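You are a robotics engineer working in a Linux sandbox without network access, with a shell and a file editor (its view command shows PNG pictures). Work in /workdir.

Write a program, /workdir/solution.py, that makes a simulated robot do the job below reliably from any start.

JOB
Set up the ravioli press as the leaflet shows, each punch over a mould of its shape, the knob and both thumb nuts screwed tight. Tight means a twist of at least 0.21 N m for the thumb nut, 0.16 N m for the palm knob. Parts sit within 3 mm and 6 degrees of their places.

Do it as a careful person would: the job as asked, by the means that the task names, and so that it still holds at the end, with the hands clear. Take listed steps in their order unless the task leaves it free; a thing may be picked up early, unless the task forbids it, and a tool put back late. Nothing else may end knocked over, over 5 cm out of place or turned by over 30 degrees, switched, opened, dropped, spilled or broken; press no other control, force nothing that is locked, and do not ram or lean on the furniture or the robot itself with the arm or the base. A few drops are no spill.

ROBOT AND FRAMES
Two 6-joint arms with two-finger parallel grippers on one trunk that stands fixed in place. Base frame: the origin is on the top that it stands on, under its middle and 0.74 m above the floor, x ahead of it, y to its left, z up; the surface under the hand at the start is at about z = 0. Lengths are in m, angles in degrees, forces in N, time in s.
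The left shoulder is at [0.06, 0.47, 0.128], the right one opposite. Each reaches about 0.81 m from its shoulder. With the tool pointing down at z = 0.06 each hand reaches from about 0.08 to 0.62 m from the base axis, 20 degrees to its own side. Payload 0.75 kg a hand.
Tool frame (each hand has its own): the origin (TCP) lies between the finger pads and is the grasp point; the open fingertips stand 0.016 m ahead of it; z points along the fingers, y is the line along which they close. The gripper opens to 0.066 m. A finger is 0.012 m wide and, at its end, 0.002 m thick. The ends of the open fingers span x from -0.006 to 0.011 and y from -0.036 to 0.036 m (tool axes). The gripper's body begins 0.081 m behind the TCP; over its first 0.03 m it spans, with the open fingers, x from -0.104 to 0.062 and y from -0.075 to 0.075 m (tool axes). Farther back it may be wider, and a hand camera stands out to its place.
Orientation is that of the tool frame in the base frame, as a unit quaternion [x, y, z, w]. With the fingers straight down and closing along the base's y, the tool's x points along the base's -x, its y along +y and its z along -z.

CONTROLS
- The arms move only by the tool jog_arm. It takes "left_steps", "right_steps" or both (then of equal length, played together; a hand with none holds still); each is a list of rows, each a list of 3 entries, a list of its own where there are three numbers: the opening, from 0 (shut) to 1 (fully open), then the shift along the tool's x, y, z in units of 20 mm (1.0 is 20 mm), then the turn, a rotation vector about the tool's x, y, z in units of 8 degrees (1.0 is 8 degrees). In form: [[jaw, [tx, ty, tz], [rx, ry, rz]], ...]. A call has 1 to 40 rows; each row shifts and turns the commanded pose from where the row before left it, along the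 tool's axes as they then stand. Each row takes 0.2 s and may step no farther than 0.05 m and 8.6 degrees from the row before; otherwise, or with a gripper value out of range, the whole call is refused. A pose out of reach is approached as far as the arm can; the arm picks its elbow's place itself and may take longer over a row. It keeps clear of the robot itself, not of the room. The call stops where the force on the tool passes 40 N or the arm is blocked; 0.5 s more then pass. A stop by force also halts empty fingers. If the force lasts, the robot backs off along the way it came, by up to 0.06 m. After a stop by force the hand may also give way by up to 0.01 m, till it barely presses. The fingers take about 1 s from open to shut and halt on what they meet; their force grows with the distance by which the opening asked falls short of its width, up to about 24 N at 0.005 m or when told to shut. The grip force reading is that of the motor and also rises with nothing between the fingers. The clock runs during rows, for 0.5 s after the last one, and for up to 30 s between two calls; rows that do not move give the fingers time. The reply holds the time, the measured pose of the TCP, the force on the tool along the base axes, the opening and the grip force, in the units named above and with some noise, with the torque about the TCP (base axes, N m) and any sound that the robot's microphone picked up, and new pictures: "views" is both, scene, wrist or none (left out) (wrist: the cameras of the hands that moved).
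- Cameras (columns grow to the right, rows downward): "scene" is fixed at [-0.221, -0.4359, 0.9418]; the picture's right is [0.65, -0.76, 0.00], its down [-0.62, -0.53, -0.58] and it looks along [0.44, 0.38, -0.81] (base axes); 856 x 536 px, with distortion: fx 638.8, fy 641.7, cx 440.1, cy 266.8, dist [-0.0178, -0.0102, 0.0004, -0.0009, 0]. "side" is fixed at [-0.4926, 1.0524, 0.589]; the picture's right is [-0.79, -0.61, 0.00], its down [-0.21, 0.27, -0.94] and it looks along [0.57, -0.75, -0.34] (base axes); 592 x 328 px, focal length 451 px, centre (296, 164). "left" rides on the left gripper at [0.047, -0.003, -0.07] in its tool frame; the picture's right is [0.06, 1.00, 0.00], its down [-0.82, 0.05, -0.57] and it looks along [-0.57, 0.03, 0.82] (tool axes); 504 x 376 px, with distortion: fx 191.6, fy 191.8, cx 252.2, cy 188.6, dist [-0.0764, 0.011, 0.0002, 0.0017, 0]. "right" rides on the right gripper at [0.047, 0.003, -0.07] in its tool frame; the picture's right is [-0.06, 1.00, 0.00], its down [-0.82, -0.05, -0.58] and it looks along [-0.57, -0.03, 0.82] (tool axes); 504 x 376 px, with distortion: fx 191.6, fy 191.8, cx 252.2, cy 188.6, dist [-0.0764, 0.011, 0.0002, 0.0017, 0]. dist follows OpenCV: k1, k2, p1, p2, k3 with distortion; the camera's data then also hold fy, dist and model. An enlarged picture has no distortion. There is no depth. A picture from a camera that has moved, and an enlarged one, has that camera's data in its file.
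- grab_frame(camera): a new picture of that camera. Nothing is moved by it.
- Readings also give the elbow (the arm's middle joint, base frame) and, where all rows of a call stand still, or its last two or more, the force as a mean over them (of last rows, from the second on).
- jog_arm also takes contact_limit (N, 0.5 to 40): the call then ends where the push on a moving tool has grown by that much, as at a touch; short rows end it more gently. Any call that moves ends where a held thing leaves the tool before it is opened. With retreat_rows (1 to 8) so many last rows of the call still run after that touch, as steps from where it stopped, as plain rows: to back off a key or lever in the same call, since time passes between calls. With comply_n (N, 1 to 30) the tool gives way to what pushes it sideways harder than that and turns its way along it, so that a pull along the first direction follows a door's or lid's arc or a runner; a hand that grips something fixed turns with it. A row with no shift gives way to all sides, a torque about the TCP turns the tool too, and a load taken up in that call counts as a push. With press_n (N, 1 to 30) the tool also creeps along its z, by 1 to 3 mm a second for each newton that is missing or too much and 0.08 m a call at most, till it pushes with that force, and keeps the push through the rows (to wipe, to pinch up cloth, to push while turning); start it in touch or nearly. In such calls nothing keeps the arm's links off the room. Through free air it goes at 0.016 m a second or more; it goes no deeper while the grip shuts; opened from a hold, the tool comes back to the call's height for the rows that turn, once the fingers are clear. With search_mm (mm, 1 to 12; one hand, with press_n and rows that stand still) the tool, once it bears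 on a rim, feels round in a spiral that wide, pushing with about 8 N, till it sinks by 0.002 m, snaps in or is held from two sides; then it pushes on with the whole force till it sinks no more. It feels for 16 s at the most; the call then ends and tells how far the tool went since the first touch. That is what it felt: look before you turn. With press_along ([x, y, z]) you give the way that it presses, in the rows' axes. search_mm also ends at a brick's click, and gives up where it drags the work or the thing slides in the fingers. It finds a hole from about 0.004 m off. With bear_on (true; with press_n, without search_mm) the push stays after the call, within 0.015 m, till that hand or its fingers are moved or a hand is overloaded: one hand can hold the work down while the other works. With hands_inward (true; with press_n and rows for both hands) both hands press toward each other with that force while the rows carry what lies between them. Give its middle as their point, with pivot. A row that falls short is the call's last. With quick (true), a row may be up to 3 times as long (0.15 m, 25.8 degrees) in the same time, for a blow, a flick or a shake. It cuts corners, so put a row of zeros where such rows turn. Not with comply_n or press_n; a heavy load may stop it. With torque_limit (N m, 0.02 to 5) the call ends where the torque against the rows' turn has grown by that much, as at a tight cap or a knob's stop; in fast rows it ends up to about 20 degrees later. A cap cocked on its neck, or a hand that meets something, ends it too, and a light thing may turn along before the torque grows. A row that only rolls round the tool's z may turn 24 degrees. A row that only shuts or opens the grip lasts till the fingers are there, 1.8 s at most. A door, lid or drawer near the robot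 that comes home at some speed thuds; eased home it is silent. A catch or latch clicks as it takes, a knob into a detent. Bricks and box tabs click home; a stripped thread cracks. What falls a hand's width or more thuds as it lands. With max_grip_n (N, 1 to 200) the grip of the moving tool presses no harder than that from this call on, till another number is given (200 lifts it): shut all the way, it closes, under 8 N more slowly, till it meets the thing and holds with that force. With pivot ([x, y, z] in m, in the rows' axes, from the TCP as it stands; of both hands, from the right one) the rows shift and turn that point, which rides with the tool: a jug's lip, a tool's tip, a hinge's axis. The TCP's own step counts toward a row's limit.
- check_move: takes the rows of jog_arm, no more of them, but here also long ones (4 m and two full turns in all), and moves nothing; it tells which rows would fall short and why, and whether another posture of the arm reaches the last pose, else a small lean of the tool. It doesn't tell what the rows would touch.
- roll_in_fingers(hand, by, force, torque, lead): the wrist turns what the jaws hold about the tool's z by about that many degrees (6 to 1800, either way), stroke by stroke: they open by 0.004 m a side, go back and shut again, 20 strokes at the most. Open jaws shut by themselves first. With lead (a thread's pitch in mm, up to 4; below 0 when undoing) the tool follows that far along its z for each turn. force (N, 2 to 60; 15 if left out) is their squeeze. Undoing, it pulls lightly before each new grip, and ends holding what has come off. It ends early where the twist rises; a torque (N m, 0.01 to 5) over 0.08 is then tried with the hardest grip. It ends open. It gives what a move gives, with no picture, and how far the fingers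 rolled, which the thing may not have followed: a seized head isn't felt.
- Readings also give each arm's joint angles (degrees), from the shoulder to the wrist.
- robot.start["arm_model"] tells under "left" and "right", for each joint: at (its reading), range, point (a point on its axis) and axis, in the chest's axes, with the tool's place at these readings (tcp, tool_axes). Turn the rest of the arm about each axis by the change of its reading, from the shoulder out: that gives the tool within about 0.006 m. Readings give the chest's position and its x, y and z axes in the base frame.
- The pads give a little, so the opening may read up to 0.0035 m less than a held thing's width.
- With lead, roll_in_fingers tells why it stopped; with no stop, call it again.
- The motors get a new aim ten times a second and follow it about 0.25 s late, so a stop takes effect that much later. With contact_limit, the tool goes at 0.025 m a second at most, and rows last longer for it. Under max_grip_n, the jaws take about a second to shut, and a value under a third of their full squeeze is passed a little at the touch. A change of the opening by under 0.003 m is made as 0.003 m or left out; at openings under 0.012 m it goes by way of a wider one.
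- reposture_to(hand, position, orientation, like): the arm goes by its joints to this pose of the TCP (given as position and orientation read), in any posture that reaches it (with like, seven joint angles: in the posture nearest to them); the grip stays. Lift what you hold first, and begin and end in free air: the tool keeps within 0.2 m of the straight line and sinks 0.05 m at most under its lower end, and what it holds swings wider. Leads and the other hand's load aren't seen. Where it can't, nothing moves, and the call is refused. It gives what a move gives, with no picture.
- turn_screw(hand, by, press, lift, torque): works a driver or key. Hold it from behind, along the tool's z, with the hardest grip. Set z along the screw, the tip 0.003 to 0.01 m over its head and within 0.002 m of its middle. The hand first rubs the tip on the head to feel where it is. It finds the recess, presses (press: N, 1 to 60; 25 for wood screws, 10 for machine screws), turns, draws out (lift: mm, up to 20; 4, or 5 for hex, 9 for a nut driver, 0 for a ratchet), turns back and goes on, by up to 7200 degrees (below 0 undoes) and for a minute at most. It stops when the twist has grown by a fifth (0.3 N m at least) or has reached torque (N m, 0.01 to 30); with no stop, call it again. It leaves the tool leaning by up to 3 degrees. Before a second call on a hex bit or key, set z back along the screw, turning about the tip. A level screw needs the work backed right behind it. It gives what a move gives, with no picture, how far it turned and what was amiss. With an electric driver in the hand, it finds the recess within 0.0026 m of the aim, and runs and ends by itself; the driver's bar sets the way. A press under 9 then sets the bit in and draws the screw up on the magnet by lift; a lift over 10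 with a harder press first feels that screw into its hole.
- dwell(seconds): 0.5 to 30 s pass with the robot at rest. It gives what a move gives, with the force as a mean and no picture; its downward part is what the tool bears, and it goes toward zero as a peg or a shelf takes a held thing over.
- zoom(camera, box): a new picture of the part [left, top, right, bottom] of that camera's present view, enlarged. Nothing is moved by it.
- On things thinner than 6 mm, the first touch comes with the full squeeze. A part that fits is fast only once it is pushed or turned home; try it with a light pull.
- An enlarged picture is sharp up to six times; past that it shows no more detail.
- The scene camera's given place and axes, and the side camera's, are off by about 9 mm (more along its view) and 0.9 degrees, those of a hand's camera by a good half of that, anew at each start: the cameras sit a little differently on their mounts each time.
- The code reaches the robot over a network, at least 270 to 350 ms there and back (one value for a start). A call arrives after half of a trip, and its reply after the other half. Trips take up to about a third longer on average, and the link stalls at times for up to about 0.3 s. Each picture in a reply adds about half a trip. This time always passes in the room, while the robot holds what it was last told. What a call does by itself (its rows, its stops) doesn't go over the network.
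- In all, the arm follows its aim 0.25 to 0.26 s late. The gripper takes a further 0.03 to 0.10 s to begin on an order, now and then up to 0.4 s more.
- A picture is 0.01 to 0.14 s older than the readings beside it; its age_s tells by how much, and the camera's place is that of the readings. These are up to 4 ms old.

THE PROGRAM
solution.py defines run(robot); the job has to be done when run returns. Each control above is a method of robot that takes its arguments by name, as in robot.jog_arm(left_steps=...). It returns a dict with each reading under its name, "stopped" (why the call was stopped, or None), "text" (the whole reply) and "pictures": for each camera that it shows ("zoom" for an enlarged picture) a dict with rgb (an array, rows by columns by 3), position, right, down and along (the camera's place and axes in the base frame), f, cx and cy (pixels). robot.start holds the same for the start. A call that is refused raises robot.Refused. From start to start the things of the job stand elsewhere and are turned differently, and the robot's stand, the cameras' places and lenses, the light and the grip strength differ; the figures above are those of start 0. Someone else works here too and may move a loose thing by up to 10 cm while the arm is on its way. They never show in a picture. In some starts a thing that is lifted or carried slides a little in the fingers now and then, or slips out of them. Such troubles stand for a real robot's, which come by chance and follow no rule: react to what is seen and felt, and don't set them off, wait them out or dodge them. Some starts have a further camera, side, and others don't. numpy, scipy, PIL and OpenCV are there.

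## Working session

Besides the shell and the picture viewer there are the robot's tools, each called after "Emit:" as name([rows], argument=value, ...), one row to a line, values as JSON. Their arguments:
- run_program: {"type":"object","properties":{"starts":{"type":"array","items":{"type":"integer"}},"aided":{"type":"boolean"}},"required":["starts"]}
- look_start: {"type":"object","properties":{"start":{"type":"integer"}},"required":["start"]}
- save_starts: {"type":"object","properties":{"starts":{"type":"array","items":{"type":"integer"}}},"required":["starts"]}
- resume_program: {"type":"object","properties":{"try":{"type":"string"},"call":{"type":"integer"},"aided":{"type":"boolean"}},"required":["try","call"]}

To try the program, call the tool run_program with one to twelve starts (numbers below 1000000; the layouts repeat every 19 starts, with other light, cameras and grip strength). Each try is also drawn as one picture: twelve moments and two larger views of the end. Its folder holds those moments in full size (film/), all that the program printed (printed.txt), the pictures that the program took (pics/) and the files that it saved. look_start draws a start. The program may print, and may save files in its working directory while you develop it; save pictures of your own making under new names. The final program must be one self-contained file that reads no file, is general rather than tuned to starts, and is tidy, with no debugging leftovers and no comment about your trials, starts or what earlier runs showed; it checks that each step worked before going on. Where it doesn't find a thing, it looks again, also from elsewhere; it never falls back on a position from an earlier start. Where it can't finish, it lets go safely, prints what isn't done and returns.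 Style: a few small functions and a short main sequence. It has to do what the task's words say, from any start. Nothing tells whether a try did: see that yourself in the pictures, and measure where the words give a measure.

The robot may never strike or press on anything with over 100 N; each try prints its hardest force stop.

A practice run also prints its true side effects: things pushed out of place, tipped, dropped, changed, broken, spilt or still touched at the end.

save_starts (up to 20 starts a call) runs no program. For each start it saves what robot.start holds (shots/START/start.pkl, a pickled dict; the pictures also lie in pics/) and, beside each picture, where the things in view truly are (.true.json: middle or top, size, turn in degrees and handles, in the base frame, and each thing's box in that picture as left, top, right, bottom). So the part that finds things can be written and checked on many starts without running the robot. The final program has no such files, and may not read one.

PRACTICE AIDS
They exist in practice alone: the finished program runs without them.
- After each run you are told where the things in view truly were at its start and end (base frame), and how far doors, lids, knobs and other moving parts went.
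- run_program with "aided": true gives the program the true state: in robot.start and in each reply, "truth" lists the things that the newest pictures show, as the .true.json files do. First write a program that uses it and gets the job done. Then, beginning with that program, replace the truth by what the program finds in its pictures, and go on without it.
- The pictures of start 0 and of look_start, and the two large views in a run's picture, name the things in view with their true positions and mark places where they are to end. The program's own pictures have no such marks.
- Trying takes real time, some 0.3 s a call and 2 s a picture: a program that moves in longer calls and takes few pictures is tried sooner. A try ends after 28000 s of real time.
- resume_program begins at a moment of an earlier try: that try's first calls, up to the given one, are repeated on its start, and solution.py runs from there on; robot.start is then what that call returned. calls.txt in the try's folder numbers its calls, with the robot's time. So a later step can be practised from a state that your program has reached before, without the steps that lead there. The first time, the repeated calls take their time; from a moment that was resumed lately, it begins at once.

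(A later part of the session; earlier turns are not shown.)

```bash
cd /workdir && wc -l src/p*.py && cat src/p1*.py src/p2*.py src/p3*.py
```

```text
  115 src/p1_geometry.py
  142 src/p2_things.py
  193 src/p3_vision.py
  215 src/p4_arm.py
  163 src/p5_bench.py
  193 src/p6_handling.py
  185 src/p7_job.py
 1206 total
"""Sets up the ravioli press, guided by the two hand cameras.

Lengths are in mm and angles in degrees. A pose is a 4 x 4 matrix in the base frame.
"""
from collections import namedtuple
from contextlib import suppress
from copy import copy
from dataclasses import dataclass
from functools import cached_property
from itertools import product

import cv2
import numpy as np
from numpy.linalg import inv, norm
from scipy.optimize import least_squares
from scipy.spatial.transform import Rotation
import sys; sys.path.insert(0, '/workdir/dev'); import dbg  #D


class Setback(Exception):
    """A step did not work out."""


# ---------------------------------------------------------------- geometry

def motion(twist):
    """The pose for a rotation vector and a shift, given as six numbers."""
    pose = np.eye(4)
    pose[:3, :3] = cv2.Rodrigues(np.radians(np.array(twist[:3], float)))[0]
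    pose[:3, 3] = twist[3:]
    return pose


def twist_of(pose):
    return np.r_[Rotation.from_matrix(pose[:3, :3]).as_rotvec(degrees=True), pose[:3, 3]]


def at(x=0, y=0, z=0):
    return motion((0, 0, 0, x, y, z))


def turn(x=0, y=0, z=0):
    return motion((x, y, z, 0, 0, 0))


def apply(pose, points):
    return np.asarray(points) @ pose[:3, :3].T + pose[:3, 3]


def tilt_of(pose):
    return np.degrees(np.arccos(np.clip(pose[2, 2], -1, 1)))


class Block:
    """An upright prism with rounded corners whose sides are drawn in by `insets` at its `levels`.

    A block with a single level stands for the rim of a hole.
    """

    def __init__(self, half, corner, levels, insets=0, middle=(0, 0)):
        self.core, self.corner, self.middle = np.ones(2) * half - corner, corner, middle
        self.levels, self.insets = levels, np.ones(len(levels)) * insets
        self.solid = len(levels) > 1
        points, normals = [], []
        for angle in range(0, 360, 45 if self.core.any() else 9):
            normal = turn(z=angle)[:2, 0].round(9)
            along = normal[::-1] * (-1, 1) * self.core * (angle % 90 == 0)
            count = 1 if not along.any() else 10 if norm(along) < 35 else 30
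            for share in np.linspace(-1, 1, count + 2)[1:-1]:
                points.append(middle + np.sign(normal) * self.core + normal * corner + share * along)
                normals.append(normal)
        normals = np.array(normals)
        self.rings = np.array([np.c_[points - normals * inset, np.full(len(points), z)]
                               for z, inset in zip(levels, self.insets)])
        self.tangents = np.c_[-normals[:, 1], normals[:, 0], np.zeros(len(points))]
        slopes = np.degrees(np.arctan2(np.diff(self.insets), np.diff(levels)))
        self.sharp = np.diff(np.r_[-90, slopes, 90])[:, None] > 40

    def shifted(self, x, y, z):
        return Block(self.core + self.corner, self.corner, np.add(self.levels, z), self.insets,
                     np.add(self.middle, (x, y)))

    def distance(self, points):
        """Roughly how far the points lie outside the block (negative inside)."""
        x, y = (abs(points[..., axis] - self.middle[axis]) - self.core[axis] for axis in (0, 1))
        z = points[..., 2]
        aside = (np.hypot(np.maximum(x, 0), np.maximum(y, 0)) + np.minimum(np.maximum(x, y), 0)
                 - self.corner + np.interp(z, self.levels, self.insets))
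        return np.maximum(aside, np.maximum(self.levels[0] - z, z - self.levels[-1]))

    def edges(self, eye):
        """Points on the creases and outlines that face the eye, and the edges' directions there."""
        ups = np.diff(self.rings, axis=0)
        facing = (np.cross(self.tangents, ups) * (eye - self.rings[:-1])).sum(2)
        front = np.vstack([eye[2] < self.rings[0, :, 2], facing > 0, eye[2] > self.rings[-1, :, 2]])
        level, spot = np.nonzero(np.where(self.sharp, front[:-1] | front[1:], front[:-1] ^ front[1:]))
        outline = np.zeros(facing.shape, bool)
        for beside in np.roll(facing, 1, axis=1), np.roll(facing, -1, axis=1):
            bend = self.tangents[:, :2].all(1) if self.core.any() else abs(facing) < abs(beside)
            outline |= (facing * beside < 0) & bend & (ups[..., 2] > 2)
        shares = np.linspace(.1, .9, 4 if self.levels[-1] - self.levels[0] < 30 else 16)
        sides = [(self.rings[:-1] + share * ups)[outline] for share in shares]
        return (np.vstack([self.rings[level, spot], *sides]),
                np.vstack([self.tangents[spot], *[ups[outline]] * len(shares)]))

    def hides(self, points, eye):
        rays = eye - points
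        heights = np.linspace(self.levels[0] + .4, self.levels[-1] - .4, 10)
        share = (heights - points[:, 2:]) / rays[:, 2:]
        inside = self.distance(points[:, None] + share[..., None] * rays[:, None]) < -.3
        return (inside & (share > 0) & (share < 1)).any(1)


def disc(radius, levels, insets=0, middle=(0, 0)):
    return Block(radius, radius, levels, insets, middle)
# ---------------------------------------------------------------- the things on the bench

# symmetry: the turn after which it looks the same (0 if round); tilts: the ways it can lie;
# pinch: how high the fingertips take it; width: how thick it is there.
Kind = namedtuple('Kind', 'name colour symmetry tilts pinch width blocks')

ROUND_ROW = [(31, y) for y in (-62, 0, 62)]
SQUARE_ROW = [(-31, y) for y in (-62, 0, 62)]
POSTS = [(0, -113), (0, 113)]

PRESS = Kind('press', 'red', 360, [0], None, None, [
    Block((67, 134), 3, (8, 22)), Block((67.8, 135.1), 3, (0, 8)),
    *[disc(22.3, [22], middle=place) for place in ROUND_ROW],
    *[Block(21.35, .5, [22], middle=place) for place in SQUARE_ROW],
    *[disc(6, (22, 94, 101), (0, 0, 2), place) for place in POSTS],
    *[disc(3.9, (101, 115.5), middle=place) for place in POSTS]])
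ROUND_MOULD = Kind('round mould', 'gold', 0, [0, 90, 180], 12, 44, [
    disc(22.15, (0, 2.5, 19, 20), (2, 0, 0, 1)), disc(15.6, [20])])
SQUARE_MOULD = Kind('square mould', 'gold', 90, [0, 90, 180], 12, 42, [
    Block(21.15, 2, (0, 2.5, 19, 20), (2, 0, 0, 1)), Block(14.9, 4, [20])])
SPRING = Kind('spring', 'wire', 0, [0, 90], 40, 19, [disc(9.5, (0, 50)), disc(7, [50])])
CARRIER = Kind('carrier', 'blue', 360, [0], 16, 8, [
    Block((56, 128), 6, (0, 9.7)), Block((3.8, 69.6), .5, (9.7, 20.2)),
    *[disc(14.2, [9.7], middle=place) for place in ROUND_ROW],
    *[Block(13.3, .5, [9.7], middle=place) for place in SQUARE_ROW],
    *[disc(12, (9.7, 22), middle=place) for place in POSTS],
    *[disc(6.2, [22], middle=place) for place in POSTS]])
ROUND_PUNCH = Kind('round punch', 'white', 0, [0, 74, 180], 33, 38, [
    disc(19, (26.7, 38)), disc(13.9, (0, 6.4, 26.7), (4.5, 0, 0))])
SQUARE_PUNCH = Kind('square punch', 'white', 90, [0, 74, 180], 33, 36, [
    Block(18, 2, (26.7, 38)), Block(12.8, 2, (0, 6.4, 26.7), (4.5, 0, 0))])
PLATE = Kind('top plate', 'steel', 180, [0], 13, 27.5, [
    Block((52, 128), 8, (0, 5)), disc(13.7, (5, 24)), disc(4.5, (24, 37)),
    *[disc(6.3, [5], middle=place) for place in POSTS]])
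NUT = Kind('thumb nut', 'black', 0, [0, 90], 7, 28.6, [disc(14.35, (0, 16)), disc(4.3, [16])])
KNOB = Kind('knob', 'black', 0, [0, 90, 180], 25, 44, [
    disc(22, (19.2, 31.3, 37.5), (0, 0, 6)), disc(14, (0, 19.2))])
RACK = Kind('rack', 'grey', 180, [0], None, None, [Block((60.3, 92.3), 4, (0, 28))])
TRAY = Kind('tray', 'red', 90, [0], None, None, [Block(92, 10, (0, 25))])
COVERS = CARRIER, PLATE


@dataclass(eq=False)
class Thing:
    kind: Kind
    pose: np.ndarray
    score: float = 1

    @cached_property
    def hulls(self):
        return [apply(self.pose, np.vstack(block.rings)) for block in self.kind.blocks if block.solid]

    @cached_property
    def points(self):
        return np.vstack(self.hulls)

    @cached_property
    def bounds(self):
        return np.array([self.points.min(0), self.points.max(0)])

    @cached_property
    def centre(self):
        return self.bounds.mean(0)

    @cached_property
    def radius(self):
        return norm(self.points - self.centre, axis=1).max()

    def moved(self, by):
        return Thing(self.kind, by @ self.pose, self.score)

    def distance(self, points):
        points = apply(inv(self.pose), points)
        return np.min([block.distance(points) for block in self.kind.blocks if block.solid], axis=0)

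    def hides(self, points, eye):
        points, eye = apply(inv(self.pose), points), apply(inv(self.pose), eye)
        return np.any([block.hides(points, eye) for block in self.kind.blocks if block.solid], axis=0)

    def edges(self, eye):
        """Points on the edges that the eye sees, and the edges' directions there."""
        edges = [block.edges(apply(inv(self.pose), eye)) for block in self.kind.blocks]
        points, directions = map(np.vstack, zip(*edges))
        points, directions = apply(self.pose, points), directions @ self.pose[:3, :3].T
        seen = ~self.hides(points, eye)
        return points[seen], directions[seen]


def hulls_of(things):
    return [hull for thing in things for hull in thing.hulls]


def lying(kind, x, y, yaw, tilt=0):
    """The thing as it would rest on the bench with its centre over (x, y)."""
    thing = Thing(kind, turn(y=tilt))
    rest = at(-thing.centre[0], 0, -thing.points[:, 2].min()) @ thing.pose
    return Thing(kind, at(x, y) @ turn(z=yaw) @ rest)


def fixture(pose, *blocks):
    """Something to keep clear of."""
    return Thing(Kind('fixture', None, 360, [], None, None, blocks), pose)


def fixtures(press):
    """The robot's own mast and feet, and the press's lugs and the leaflet leaning behind it."""
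    return [fixture(turn(y=-16), disc(30, (0, 700))),
            fixture(at(), disc(55, (0, 40, 100), (0, 0, 15))),
            *[fixture(at(60, y), disc(112, (0, 8)), disc(75, (8, 160))) for y in (-470, 470)],
            *[fixture(press.pose @ at(y=y), Block(12, 1, (0, 6))) for y in (-146, 146)],
            fixture(press.pose @ at(153) @ turn(y=30), Block((100, 215), 1, (0, 300), middle=(100, 0)))]


def frustum(first, second, count):
    """A lattice of points between two rectangles, each given as (x0, x1, y0, y1, z)."""
    return np.array([(x, y, z) for x0, x1, y0, y1, z in np.linspace(first, second, count[2])
                     for x, y in product(np.linspace(x0, x1, count[0]), np.linspace(y0, y1, count[1]))])


OPEN = 66
FINGER = np.vstack([frustum((-1.5, 8.5, 0, 2, 16), (-22, 24, 2, 21, -36), (3, 2, 10)),
                    frustum((-25, 25, 3, 22, -44), (-25, 25, 3, 22, -72), (5, 2, 3))])
PALM = np.vstack([frustum((-25, 25, -75, 75, -81), (-25, 25, -75, 75, -115), (4, 11, 2)),
                  frustum((-100, -50, -24, 24, -95), (-108, -50, -24, 24, -150), (4, 4, 2)),
                  frustum((40, 66, -14, 14, -66), (40, 66, -14, 14, -95), (3, 3, 2)),
                  frustum((-35, 35, -35, 35, -150), (-35, 35, -35, 35, -230), (2, 2, 3))])


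def fingers(width):
    return [(FINGER + (0, width / 2, 0)) * (1, side, 1) for side in (1, -1)]


def hand_points(width):
    return np.vstack([*fingers(min(width, OPEN)), PALM])


def gaps(points, things):
    """How far each point is from the bench and from the nearest of the things (up to 40)."""
    low, high = points.min(0) - 40, points.max(0) + 40
    return np.min([np.minimum(points[:, 2], 40)] + [
        thing.distance(points) for thing in things
        if (thing.bounds[0] < high).all() and (thing.bounds[1] > low).all()], axis=0)
# ---------------------------------------------------------------- seeing

class View:
    """An enlarged picture of a hand camera, with the pose that the camera truly had."""

    def __init__(self, picture, pose, covers):
        self.args = picture, pose, covers; dbg.keep(self)  #D
        self.rgb = picture['rgb'].astype(np.float32)
        self.lab = cv2.GaussianBlur(cv2.cvtColor(self.rgb / 255, cv2.COLOR_RGB2Lab), (0, 0), .7)
        self.focal, self.centre = picture['f'], np.array([picture['cx'], picture['cy']])
        self.pose, self.eye = pose, pose[:3, 3]
        self.blind = np.ones(self.rgb.shape[:2], np.float32)
        self.blind[3:-3, 3:-3] = self.outline(covers, 1)[3:-3, 3:-3]

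    def project(self, points):
        local = (points - self.eye) @ self.pose[:3, :3]
        return local[..., :2] / np.maximum(local[..., 2:], 5) * self.focal + self.centre

    def ground(self, pixel, z):
        ray = self.pose[:3, :3] @ np.r_[(pixel - self.centre) / self.focal, 1]
        return self.eye + ray * (z - self.eye[2]) / ray[2]

    def outline(self, hulls, margins=0):
        mask = np.zeros_like(self.blind)
        for hull in hulls:
            fill(mask, self.project(hull))
        return cv2.dilate(mask, np.ones((2 * margins * round(self.focal / 80) + 1,) * 2))

    def without(self, things, but=()):
        """The view with some things blanked out, except round certain others."""
        view = copy(self)
        view.blind = np.maximum(self.blind, self.outline(hulls_of(things), 1) - self.outline(hulls_of(but), 2))
        return view

    def nearest_edges(self, pixels, normals, reach):
        """How far along each normal the picture has an edge, and how clear it is (0 to 1)."""
        steps = np.arange(-reach - 1, reach + 1.01, .5)
        line = pixels[:, None] + steps[:, None] * normals[:, None]
        profile = sum(sample(self.lab, line + normals[:, None, ::-1] * (aside, -aside))
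                      for aside in (-1.5, 0, 1.5)) / 3
        slope = norm(profile[:, 2:] - profile[:, :-2], axis=2)
        before, here, after, steps = slope[:, :-2], slope[:, 1:-1], slope[:, 2:], steps[2:-2]
        merit = (here >= before) * (here > after) * np.sqrt(here) * np.exp(-(steps / reach) ** 2)
        best = np.arange(len(merit)), merit.argmax(1)
        between = (before - after)[best] / 4 / np.minimum((before - 2 * here + after)[best], -1e-6)
        found = merit[best] > 0
        return steps[best[1]] + between * found, np.clip(here[best] / 3 - .3, 0, 1) * found


def fill(mask, pixels):
    cv2.fillConvexPoly(mask, cv2.convexHull(pixels.astype(np.int32)), 1)


def sample(image, pixels):
    pixels = np.array(pixels - .5, np.float32, ndmin=3)
    return cv2.remap(image, pixels, None, cv2.INTER_LINEAR, borderMode=cv2.BORDER_REPLICATE)


def fit(view, thing, doubt, reaches=(10, 7, 5, 3, 2, 2), behind=()):
    """Moves a thing, within the doubt about its pose, until its edges lie on the picture's.

    Its score is then the share of its edges that were found.
    """
    doubt, pivot, moved = np.array(doubt, float), at(*thing.centre), np.zeros(6)
    if thing.kind is SPRING:  # a coil has too many edges to tell its tilt and height by
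        doubt[[0, 1, 5]] = .01
    nudges = [pivot @ motion(twist) @ inv(pivot) for twist in np.diag(doubt) / 1000]
    behind = [other for other in behind if norm(other.centre - thing.centre) < other.radius + thing.radius + 40]
    fitted = thing
    for reach in reaches:
        points, directions = fitted.edges(view.eye)
        pixels = view.project(points)
        normals = (view.project(points + directions / 100) - pixels)[:, ::-1] * (1, -1)
        normals /= norm(normals, axis=1)[:, None] + 1e-12
        offsets, weights = view.nearest_edges(pixels, normals, reach)
        seen = sample(view.blind, pixels)[0] == 0
        for other in behind:
            seen &= ~other.hides(points, view.eye)
        effect = 1000 * np.array([((view.project(apply(nudge, points)) - pixels) * normals).sum(1)
                                  for nudge in nudges])
        misses = offsets
        for scale in np.maximum(reach / 2 * .7 ** np.arange(8), max(.4, reach / 8)):
            weighted = effect * seen * weights / (1 + (misses / scale) ** 2) ** 2
            step = np.linalg.solve(weighted @ effect.T + np.eye(6), weighted @ offsets - moved)
            misses = offsets - step @ effect
        moved += step
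        score = (seen & (weights > .3) & (abs(misses) < 1)).sum() / max(seen.sum(), .4 * len(seen))
        fitted = Thing(thing.kind, pivot @ motion(moved * doubt) @ inv(pivot) @ thing.pose, score)
    return fitted


def votes_for(view, colour):
    """+1 where the picture has the colour, judged against the bench's wood, -1 where not."""
    levels = np.log(cv2.GaussianBlur(view.rgb, (0, 0), 1) + 8)
    red, green, blue = np.moveaxis(levels, 2, 0)
    wood = ((abs(red - green - .22) < .15) | (red > 5.55)) & (abs(green - blue - .27) < .17) & (green > 4.4)
    wood = np.median(levels[wood], axis=0) if wood.mean() > .03 else np.log([203, 166, 130])
    red, green, blue = np.moveaxis(levels - wood, 2, 0)
    neutral = (blue - red - np.clip(green, -.5, .3) / 2 > .16) & (blue - red < .8)
    grain = (int(4 * view.focal / view.eye[2]) | 1,) * 2
    roughness = cv2.blur(abs(green - cv2.blur(green, grain)), grain)
    masks = {'red': (red + blue - 2 * green > .33) & (red - green > .1),
             'gold': blue - green - .3 * green < -.15,
             'blue': blue - red > .85,
             'white': neutral & (green > -.2),
             'steel': neutral,
             'wire': roughness > np.where(neutral, .03, .09),
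             'grey': neutral & (green < .1),
             'black': neutral & (green < -.3)}
    return (2 * masks[colour].astype(np.float32) - 1) * (1 - view.blind)


def guesses(view, votes, like, pixel, thorough=False):
    """The thing, shifted near a pixel and turned so that its outline covers most votes."""
    kind, like = like.kind, like.moved(at(*-like.centre[:2]))
    middle, half = view.ground(pixel, like.centre[2]), 40 if like.radius > 50 else 20
    cell, fallen = 1.3 * like.radius / half, 30 < tilt_of(like.pose) < 150
    grid = middle + cell * np.mgrid[-2 * half:2 * half, -2 * half:2 * half, :1].T[0]
    patch, rated = sample(votes, view.project(grid)), []
    for yaw in range(0, 360 if fallen else max(kind.symmetry, 1), 4 if half > 20 else 12):
        thing = like.moved(at(*middle[:2]) @ turn(z=yaw))
        shape = np.zeros((2 * half, 2 * half), np.float32)
        for rays in (hull - view.eye for hull in thing.hulls):
            cast = (view.eye - middle) + rays * (middle - view.eye)[2] / rays[:, 2:]
            fill(shape, cast[:, :2] / cell + half + .5)
        shape -= .5 * (cv2.dilate(shape, np.ones((5, 5))) - shape)
        _, cover, _, corner = cv2.minMaxLoc(cv2.matchTemplate(patch, shape, cv2.TM_CCORR))
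        rated.append((cover, yaw, thing.moved(at(*np.subtract(corner, half) * cell))))
    best = max(rated)[2]
    yield best
    if kind.symmetry == 360:
        yield Thing(kind, best.pose @ turn(z=180))
    if thorough and fallen:  # its shaded side may not show the colour
        yield from (thing for _, _, thing in rated[::2])


def agreement(view, votes, thing):
    """The share of a thing's outline that has its colour, less that of a band round it."""
    inside = view.outline(thing.hulls)
    whole = cv2.contourArea(cv2.convexHull(view.project(thing.points).astype(np.float32)))
    band = cv2.dilate(inside, np.ones((int(whole ** .5 / 3) | 1,) * 2)) - inside
    return ((inside * (votes > 0)).sum() / max((inside * abs(votes)).sum(), .7 * min(whole, inside.size / 6))
            - .6 * (band * (votes > 0)).sum() / ((band * abs(votes)).sum() + 1))


def rated(view, votes, thing, others=()):
    """A fitted thing, with its score weighed by its colour and by how likely it is to lie that way."""
    weight = max(0, agreement(view, votes, thing)) ** .5 * (.8 if tilt_of(thing.pose) > 135 else 1)
    top = np.array([[*thing.centre[:2], thing.bounds[1, 2] - thing.radius / 4]])
    hidden = any(other.hides(top if other.kind is RACK else thing.centre[None], view.eye)[0] for other in others)
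    return Thing(thing.kind, thing.pose, 0 if hidden else thing.score * weight)


def postures(view, pixel, kind, supports):
    """The ways in which a thing seen at a pixel can rest, on the bench or on one of the supports."""
    tops = [(thing, thing.hulls[0][:, 2].max()) for thing in supports]
    floors = [0] + [z for thing, z in tops if thing.distance(view.ground(pixel, z + 15) - (0, 0, 18)) < 0]
    return [lying(kind, 0, 0, 0, tilt).moved(at(z=floor)) for tilt in kind.tilts for floor in floors]


def candidates(view, kind, where, supports):
    """Poses in which a thing of this kind may lie, at places for which `where` holds."""
    votes = votes_for(view, kind.colour)
    size = lying(kind, 0, 0, 0).radius * view.focal / view.eye[2]
    density = cv2.GaussianBlur(np.maximum(votes, 0), (0, 0), size / 4)
    while density.max() > .35:
        pixel = np.array(cv2.minMaxLoc(density)[3])
        cv2.circle(density, pixel, int(size * 1.2), 0, -1)
        for like in postures(view, pixel, kind, supports) if where(view.ground(pixel, 10)) else ():
            for thing in guesses(view, votes, like, pixel):
                if agreement(view, votes, thing) > .25:
                    yield rated(view, votes, fit(view, thing, (2, 2, 6, 10, 10, 1), (8, 5, 3, 2, 2)), supports)


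def recognise(views, kinds, where, supports=()):
    """The things that best explain the pictures, the surest first."""
    pairs = [(thing, view) for view in views for kind in kinds for thing in candidates(view, kind, where, supports)]
    found = []
    for thing, view in sorted(pairs, key=lambda pair: -pair[0].score):
        if thing.score > .2 and view.outline(hulls_of(found))[view.outline(thing.hulls) > 0].mean() < .4:
            found.append(thing)
    return found


def scrutinise(view, part, likes, others):
    """What best explains a close picture of a part among others: the part, or one of its likes put there."""
    view, fits = view.without(others, but=[part]), []
    for like in [part, *likes]:
        votes = votes_for(view, like.kind.colour)
        for start in [part] * (like is part) + list(guesses(view, votes, like, view.project(part.centre), True)):
            seen = fit(view, start, (2, 2, 6, 8, 8, 1), (12, 8, 5, 3, 2, 2), others)
            fits.append(rated(view, votes, seen, others))
    return max(fits, key=lambda thing: thing.score)
```

```bash
cd /workdir && cat src/p4*.py src/p5*.py
```

```text
# ---------------------------------------------------------------- the arms

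UPPER_ARM, FOREARM, HAND = 305.85, 300, 199.75
REACH = 601
LOWEST, HIGHEST = np.array([(-140, -60, 16, -100, 12, -165), (140, 80, 160, 100, 120, 165)])  # joint angles
DOWN = turn(y=180)
PINCH = np.array([3, 0, 12])  # in the tool: where the fingertips hold a thing
GAZE = np.array([-.2, 0, .98])  # in the tool: the middle of what the camera sees past the fingers


def forward(joints):
    """The tool's pose from the shoulder."""
    waist, shoulder, elbow, forearm, wrist, roll = joints
    return (turn(z=waist) @ turn(y=shoulder) @ at(z=UPPER_ARM) @ turn(y=elbow) @ at(z=FOREARM)
            @ turn(z=forearm) @ turn(y=wrist) @ turn(z=roll) @ at(z=HAND))


def inverse(pose):
    """The joint angles for a pose from the shoulder, or for the nearest one in reach."""
    x, y, z = pose[:3, 3] - HAND * pose[:3, 2]
    span = np.clip(norm((x, y, z)), 50, REACH)
    elbow = np.arccos((span ** 2 - UPPER_ARM ** 2 - FOREARM ** 2) / (2 * UPPER_ARM * FOREARM))
    shoulder = (np.arctan2(np.hypot(x, y), z)
                - np.arctan2(FOREARM * np.sin(elbow), UPPER_ARM + FOREARM * np.cos(elbow)))
    waist, shoulder, elbow = np.degrees([np.arctan2(y, x), shoulder, elbow])
    rest = turn(y=-shoulder - elbow) @ turn(z=-waist) @ pose
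    return np.r_[waist, shoulder, elbow, np.degrees(np.arctan2(rest[1, 2], rest[0, 2])),
                 tilt_of(rest), np.degrees(np.arctan2(rest[2, 1], -rest[2, 0]))]


def row(start, end, width):
    step = twist_of(inv(start) @ end).round(7)
    return [width / OPEN, list(step[3:] / 20), list(step[:3] / 8)]


def lead(joints, ways):
    """How far the motors' aim must lead joints that turn these ways, for weight and friction."""
    reach = norm(forward(joints)[:2, 3])
    return ways * (.05, .15 + reach / 700, .3, 0, .08, 0) + (0, 1.1 - reach / 300, 0, 0, 0, 0)


def upright_line(pose, rise):
    """Poses straight up from a pose, in steps that are short at first."""
    return [at(z=z ** 1.5) @ pose for z in np.linspace(0, rise ** (2 / 3), int(np.ceil(rise ** (2 / 3) / 3)) + 1)]


def camera_pose(picture):
    axes = Rotation.from_matrix(np.array([picture['right'], picture['down'], picture['along']]).T)
    return motion(np.r_[axes.as_rotvec(degrees=True), np.array(picture['position']) * 1000])


class Arm:
    """One arm. `joints` and `aim` are as its motors read them; poses are as they truly are."""

    def __init__(self, robot, hand):
        self.robot, self.hand = robot, hand
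        self.side = 1 if hand == 'left' else -1
        self.shoulder = at(60, 470 * self.side, 128)
        self.errors = np.zeros(12)  # of the six joints and of the camera's pose
        self.sightings = []
        self.note(robot.start)
        self.lens = robot.start['pictures'][hand]
        self.mount = inv(self.reading) @ camera_pose(self.lens)
        self.aim, self.opening = self.joints, OPEN
        self.ways, self.bias = np.zeros(6), np.zeros(6)  # how the joints last turned; their further lead
        self.load = self.source = None  # the thing in the hand, posed in the tool's frame; where it lay

    def note(self, reply):
        self.reply = reply
        self.reading = motion(np.r_[Rotation.from_quat(reply[self.hand + '_orientation']).as_rotvec(degrees=True),
                                    np.array(reply[self.hand + '_position']) * 1000])
        self.joints = inverse(inv(self.shoulder) @ self.reading)
        self.width = reply[self.hand + '_gripper_width'] * 1000
        self.torque = -self.reading[:3, 2] @ reply[self.hand + '_wrist_torque']

    def pose_at(self, joints):
        return self.shoulder @ forward(joints + self.errors[:6])

    def joints_for(self, pose):
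        return inverse(inv(self.shoulder) @ pose) - self.errors[:6]

    def camera(self, joints):
        return self.pose_at(joints) @ self.mount @ motion(self.errors[6:])

    @property
    def pose(self):
        return self.pose_at(self.joints)

    def ease(self, pose):
        """By how many degrees the joints stay within their working range (negative: they don't)."""
        joints = self.joints_for(pose)
        return min(*(joints - LOWEST), *(HIGHEST - joints))

    def allows(self, pose, width):
        """Whether the robot lets the hand come this near to the arm's own foot, and a little nearer."""
        inward = (self.shoulder - pose)[:2, 3]
        if norm(inward) > 270:
            return True
        way = [*np.linspace(self.aim, self.joints_for(at(z=80) @ pose), 4),
               self.joints_for(at(*6 * inward / norm(inward)) @ pose)]
        rows = [row(forward(a), forward(b), min(width, OPEN)) for a, b in zip(way, way[1:])]
        return 'every row is in reach' in self.robot.check_move(**{self.hand + '_steps': rows})['text']

    def play(self, path, rest=0, **options):
        """Takes the aim through a list of joint angles."""
        poses = [forward(self.aim)]
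        for joints in path:
            count, most = 1, 8.3 if (joints - self.aim)[:5].any() else 23.5
            while True:
                leg = [forward(between) for between in np.linspace(self.aim, joints, count + 1)]
                steps = np.array([twist_of(inv(a) @ b) for a, b in zip(leg, leg[1:])])
                excess = max(norm(steps[:, :3], axis=1).max() / most, norm(steps[:, 3:], axis=1).max() / 35)
                if excess <= 1:
                    break
                count = int(count * excess) + 1
            poses, self.aim = poses + leg[1:], joints
        poses += poses[-1:] * rest
        rows = [row(a, b, self.opening) for a, b in zip(poses, poses[1:])]
        for first in range(0, len(rows), 40):
            self.note(self.robot.jog_arm(**{self.hand + '_steps': rows[first:first + 40]}, **options))
            dbg.raw(self, len(rows))  #D
            if self.reply['stopped'] or 'is now the measured one' in self.reply['text']:
                self.aim, self.ways, self.bias = self.joints, np.zeros(6), np.zeros(6)
                raise Setback(self.reply['stopped'] or 'the arm fell short')

    def grip(self, width):
        self.opening = min(width, OPEN)
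        self.play([], rest=2)

    def roll(self, by, rows=1, **options):
        self.play(np.linspace(self.aim, self.aim + (0, 0, 0, 0, 0, by), rows + 1)[1:], **options)

    def follow(self, path):
        """Takes the joints through a list of angles. A slight roll to and fro at the end lets them creep home."""
        aims, path = [self.aim], np.clip(path, LOWEST - 3, HIGHEST + 3)
        for before, joints in zip([self.joints, *path], path):
            self.ways = np.where(abs(joints - before) > .15, np.sign(joints - before), self.ways)
            aims.append(joints + lead(joints, self.ways) + self.bias)
        last = aims[-2] - aims[-1]
        slowing = [aims[-1] + last * share * min(1, 25 / (norm(last) + .01)) for share in (.4, .1)]
        self.play(aims[1:-1] + slowing + [aims[-1] + (0, 0, 0, 0, 0, 1.2), aims[-1]], rest=1)

    def rise(self, by):
        self.follow([self.joints_for(pose) for pose in upright_line(self.pose, by)[1:]])

    def relax(self):
        """Ceases to push on whatever the tool touches."""
        self.ways = np.zeros(6)
        self.play([self.joints + lead(self.joints, self.ways) + self.bias])

    def nudge(self, pose, point=PINCH):
        """A short move. The shoulder sticks, so the tool tips a little about a point if that spares it."""
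        surprise = self.aim - self.joints - lead(self.joints, self.ways) - self.bias
        self.bias = np.clip(self.bias + surprise * (.8, 1, .6, .5, .5, .5), -4, 4)
        joints, pivot = self.joints_for(pose), at(*apply(pose, point)) @ turn(z=self.joints[0])
        tipped = self.joints_for(pivot @ turn(y=-1) @ inv(pivot) @ pose) - joints
        short = self.joints[1] - joints[1]
        self.follow([joints + tipped * short / tipped[1] if abs(short) < abs(tipped[1]) else joints])

    def sink(self, pose, point):
        """Goes straight down to a pose, pushing lightly where it sticks. Returns how far it stayed short."""
        bias, goal, push = self.bias, apply(pose, point)[2], 0
        short = apply(self.pose, point)[2] - goal
        while short > 1 and push < 18:
            due = max(short - 10, -1)
            self.nudge(at(z=due) @ pose, point)
            short = apply(self.pose, point)[2] - goal
            push = max(0, push + short - due - .5)
            dbg.log('   sink', due, push, apply(self.pose, point) - apply(pose, point), twist_of(self.pose @ inv(pose))[:3], self.reply[self.hand + '_ft_force'][2])  #D
        self.bias = bias
        self.relax()
        return short

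    def settle(self, pose, tolerance, point=PINCH):
        """In free air, nudges the tool until a point of it is where the pose puts it."""
        miss = np.zeros(3)
        for attempt in range(14):
            before, miss = miss, apply(self.pose, point) - apply(pose, point)
            dbg.log('   settle', attempt, miss, twist_of(self.pose @ inv(pose))[:3], self.bias, self.ways[1:3])  #D
            askew = twist_of(inv(pose) @ self.pose)[:3]
            if max(norm(miss * (1, 1, .5)) / tolerance, norm(askew * (1, 1, 2.5)) / 1.5) < 1 + (attempt / 10) ** 2:
                return
            swinging = miss @ before < -.5 * before @ before
            self.nudge(at(*miss * .4 * swinging) @ pose, point)
        raise Setback('the hand did not get to its place')

    def look(self, points, margin=15):
        """An enlarged picture that takes in the points and a margin round them."""
        local = apply(inv(self.camera(self.joints)), points)
        local = (local[:, None] + [(margin, margin, 0), (-margin, -margin, 0)]).reshape(-1, 3)
        slopes = np.clip(local[:, :2] / np.maximum(local[:, 2:], 5), -1.5, 1.5)
        slopes /= 1 - self.lens['dist'][0] * (slopes ** 2).sum(1, keepdims=True)
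        size = np.array(self.lens['rgb'].shape[1::-1])
        pixels = np.clip(slopes * self.lens['f'] + size / 2, 0, size)
        half = size / 2 * max(*np.ptp(pixels, axis=0) / size, 1 / 5)
        middle = np.clip((pixels.min(0) + pixels.max(0)) / 2, half, size - half)
        box = np.r_[middle - half, middle + half].round().astype(int).tolist()
        picture = self.robot.zoom(camera=self.hand, box=box)['pictures']['zoom']
        self.joints = inverse(inv(self.shoulder) @ camera_pose(picture) @ inv(self.mount))
        return View(picture, self.camera(self.joints),
                    [apply(self.pose, finger) for finger in fingers(self.width)])

    def upright(self, point, in_tool, yaw=0, lean=0):
        """The most upright pose in reach that brings a point of the tool to a point in the room."""
        x, y, _ = point - self.shoulder[:3, 3]
        for lean in range(lean, 70):
            pose = (at(*point) @ turn(z=np.degrees(np.arctan2(y, x))) @ turn(y=-lean) @ turn(z=yaw)
                    @ DOWN @ inv(at(*in_tool)))
            if self.ease(pose) > 5:
                break
        return pose

    def viewpoint(self, point, distance, yaw=0, lean=0):
        """A pose from which the camera sees the point past the fingers."""
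        return self.upright(point, self.mount[:3, 3] + distance * GAZE, yaw, lean)
# ---------------------------------------------------------------- getting to know the bench

SEARCH_ORDER = [[TRAY], [CARRIER], [PLATE], [ROUND_MOULD, SQUARE_MOULD], [ROUND_PUNCH, SQUARE_PUNCH],
                [RACK], [NUT, KNOB], [SPRING]]
SURE = .62  # the score from which a thing needs no closer look


class Bench:
    """The two arms and what is known of the things round them."""

    def __init__(self, robot, steps):
        self.arms = [Arm(robot, 'left'), Arm(robot, 'right')]
        self.press = Thing(PRESS, at(350))
        self.fixed, self.loose = [], []
        self.steps, self.built, self.tightened = steps, {}, set()  # built: the part that each step put in

    def others(self, *but):
        return [thing for thing in [self.press, *self.built.values(), *self.fixed, *self.loose] if thing not in but]

    def seat(self, step):
        return Thing(step.kind, self.press.pose @ at(*step.place))

    def undone(self):
        return [step for step in self.steps if step not in (self.tightened if step.tight else self.built)]

    def uncovered(self):
        """The steps done since the last part that covers the others."""
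        covers = [self.steps.index(step) for step in self.built if step.kind in COVERS]
        return [step for step in self.steps[max(covers, default=-1) + 1:] if step in self.built]

    def missing(self, kind):
        """How many things of a kind have yet to be found."""
        kinds = [RACK, TRAY] + [step.kind for step in self.steps]
        return kinds.count(kind) - [thing.kind for thing in self.others()].count(kind)

    def note(self, things, least):
        for thing in sorted(things, key=lambda thing: -thing.score):
            is_new = all(norm(thing.centre - other.centre) > 15 for other in self.loose)
            if is_new and thing.score > least and self.missing(thing.kind) > 0:
                self.loose.append(thing)

    def holds(self, point):
        return (abs(apply(inv(self.press.pose), point)[:2] - (-60, 10)) < (400, 570)).all()

    def travel(self, arm, pose):
        """Takes a hand to a pose, with the other hand out of its way."""
        other = self.arms[arm is self.arms[0]]
        if other.pose[1, 3] * other.side < 440:
            self.park(other)
        self.cross(arm, pose)

    def cross(self, arm, pose):
        """Takes a hand up, across and down to a pose, no higher than it must go."""
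        points = np.vstack([hand_points(arm.width), *([arm.load.points] if arm.load else [])])
        for height in np.arange(np.clip(pose[2, 3], 90, 220), 340, 15):
            up, down = ([arm.joints_for(step) for step in upright_line(end, max(0, height - end[2, 3]))]
                        for end in (arm.pose, pose))
            way = [apply(arm.pose_at(joints), points) for joints in np.linspace(up[-1], down[-1], 24)]
            if all(step[:, 2].min() > 55 and gaps(step, self.others()).min() > 24 for step in way):
                break
        dbg.log(' travel', arm.hand, height, pose[:3, 3], arm.joints_for(pose))  #D
        arm.follow(up[1:] + down[::-1])

    def park(self, arm):
        self.cross(arm, at(300, 500 * arm.side, 280) @ DOWN)

    def nearer(self, point):
        return self.arms[int(point[1] < 0)]

    def view(self, point, distance, margin, yaw=0):
        """A picture of what lies round a point."""
        arm = self.nearer(point)
        self.travel(arm, arm.viewpoint(point, distance, yaw))
        return arm.look([point], margin)


def calibrate(arms, press):
    """Fits both arms' errors and the press's place to all sightings of the press."""
    doubt = np.array([1.5, .25, .25, 3, 3, 3, .5, .5, .5, 5, 5, 7])
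    marks = [(x, y, 22) for x, y in ROUND_ROW + SQUARE_ROW] + [(x, y, 60) for x, y in POSTS]

    def misfit(values):
        misses = [values[3:]]
        for arm, errors in zip(arms, values[3:].reshape(2, -1)):
            arm.errors = errors * doubt
            for joints, sighting in arm.sightings:
                due = apply(inv(arm.camera(joints)) @ at(*values[:2]) @ turn(z=values[2]), marks)
                seen = apply(sighting, marks)
                miss = 700 * (due / due[:, 2:] - seen / seen[:, 2:])[:, :2].ravel()
                misses.append(miss / (1 + miss @ miss / 3) ** .25)
        return np.concatenate(misses)

    start = np.r_[twist_of(press.pose)[[3, 4, 2]], arms[0].errors / doubt, arms[1].errors / doubt]
    values = least_squares(misfit, start, method='lm', ftol=1e-4).x
    misfit(values)
    dbg.log('cal', values[:3], misfit(values)[24:].reshape(-1, 16).std(1))  #D
    return Thing(PRESS, at(*values[:2]) @ turn(z=values[2]))


def sight_press(view, expected):
    """The press as a picture shows it."""
    votes = votes_for(view, 'red')
    _, _, stats, centres = cv2.connectedComponentsWithStats((votes > 0).astype(np.uint8))
    starts = [guess for blob in np.argsort(-stats[1:, cv2.CC_STAT_AREA])[:2] + 1
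              if stats[blob, cv2.CC_STAT_AREA] > 1500 for guess in guesses(view, votes, expected, centres[blob])]
    return max((fit(view, start, (4, 4, 4, 20, 20, 20), (14, 12, 10, 8, 6, 4, 3, 2, 2))
                for start in [expected, *starts]), key=lambda press: press.score)


def find_press(bench):
    """Finds the press; seeing it from many sides also tells where the hands truly are."""
    if dbg.RESUMED: return  #D
    press = bench.press
    for arm in bench.arms:
        for distance, yaw, lean in [(400, 50, 0), (290, 15, 0), (280, -120, 0), (280, -50, 10), (280, 120, 0),
                                    (260, 55, 22), (400, 40, 36), (340, 70, 8), (300, -90, 16), (320, 30, 20)]:
            bench.travel(arm, arm.viewpoint(apply(press.pose, (0, 10 * arm.side, 22)), distance, yaw * arm.side, lean))
            view = arm.look(press.points, 15 if arm.sightings else 110)
            seen = sight_press(view, press)
            dbg.draw(view, [seen], 'cal')  #D
            if seen.score > .68:
                arm.sightings.append((arm.joints, inv(view.pose) @ seen.pose))
                press = calibrate(bench.arms, press)
            if len(arm.sightings) == 7:
                break
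        if len(arm.sightings) < 4:
            raise Setback('the base of the press was not found')
    bench.press, bench.fixed = press, fixtures(press)


def search(bench, views, kinds, yaw):
    """Looks closely at whatever might be a missing thing of these kinds, also on top of the large things."""
    kinds = [kind for kind in kinds if bench.missing(kind)]
    supports = [thing for thing in bench.others() if thing.kind in (PRESS, RACK, *COVERS)]
    known = bench.others(*supports, *[bench.built[step] for step in bench.built if step not in bench.uncovered()])
    hints, closer = recognise([view.without(known) for view in views], kinds, bench.holds, supports), []
    bench.note(hints, SURE)
    for hint in [hint for hint in hints if hint not in bench.loose][:8]:
        if any(map(bench.missing, kinds)):
            view = bench.view(hint.centre, 150 + 2 * hint.radius, 40 + hint.radius, yaw)
            likes = [like for kind in kinds for like in postures(view, view.project(hint.centre), kind, supports)]
            closer.append(scrutinise(view, hint, likes, bench.others()))
            dbg.draw(view, closer[-1:], 'search'); dbg.log('SEARCH', view.n, *[f'{t.kind.name} {t.centre.round()} t{tilt_of(t.pose):.0f} {t.score:.2f};' for t in (hint, closer[-1])])  #D
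            bench.note(closer, SURE)
    bench.note(closer, .4)


def survey(bench, shift=0):
    """Looks over the whole bench and notes what lies on it."""
    if dbg.RESUMED and dbg.RESUMED.pop(): return  #D
    stations = [(90, 140), (130, 290), (280, 420), (270, 140), (360, 30), (440, 170), (450, 420), (590, 360)]
    views = []
    for side, (x, y) in product((-1, 1), stations):
        point = np.array([x + shift, (y - shift) * side, 0])
        heading = np.degrees(np.arctan2(point[1] - 470 * side, point[0] - 60))
        views.append(bench.view(point, 350, 170, shift - heading))
    for kinds in SEARCH_ORDER:
        is_part = kinds[0].pinch is not None
        bench.note(recognise([view.without(bench.others()) for view in views], kinds, bench.holds), SURE if is_part else .35)
        if is_part:
            search(bench, views, kinds, 3 * shift)
    for view in views: dbg.draw(view, bench.loose, 'survey')  #D
    dbg.log('found', views[0].n, *[f'{t.kind.name} {t.centre.round()} t{tilt_of(t.pose):.0f} {t.score:.2f};' for t in bench.loose])  #D
```

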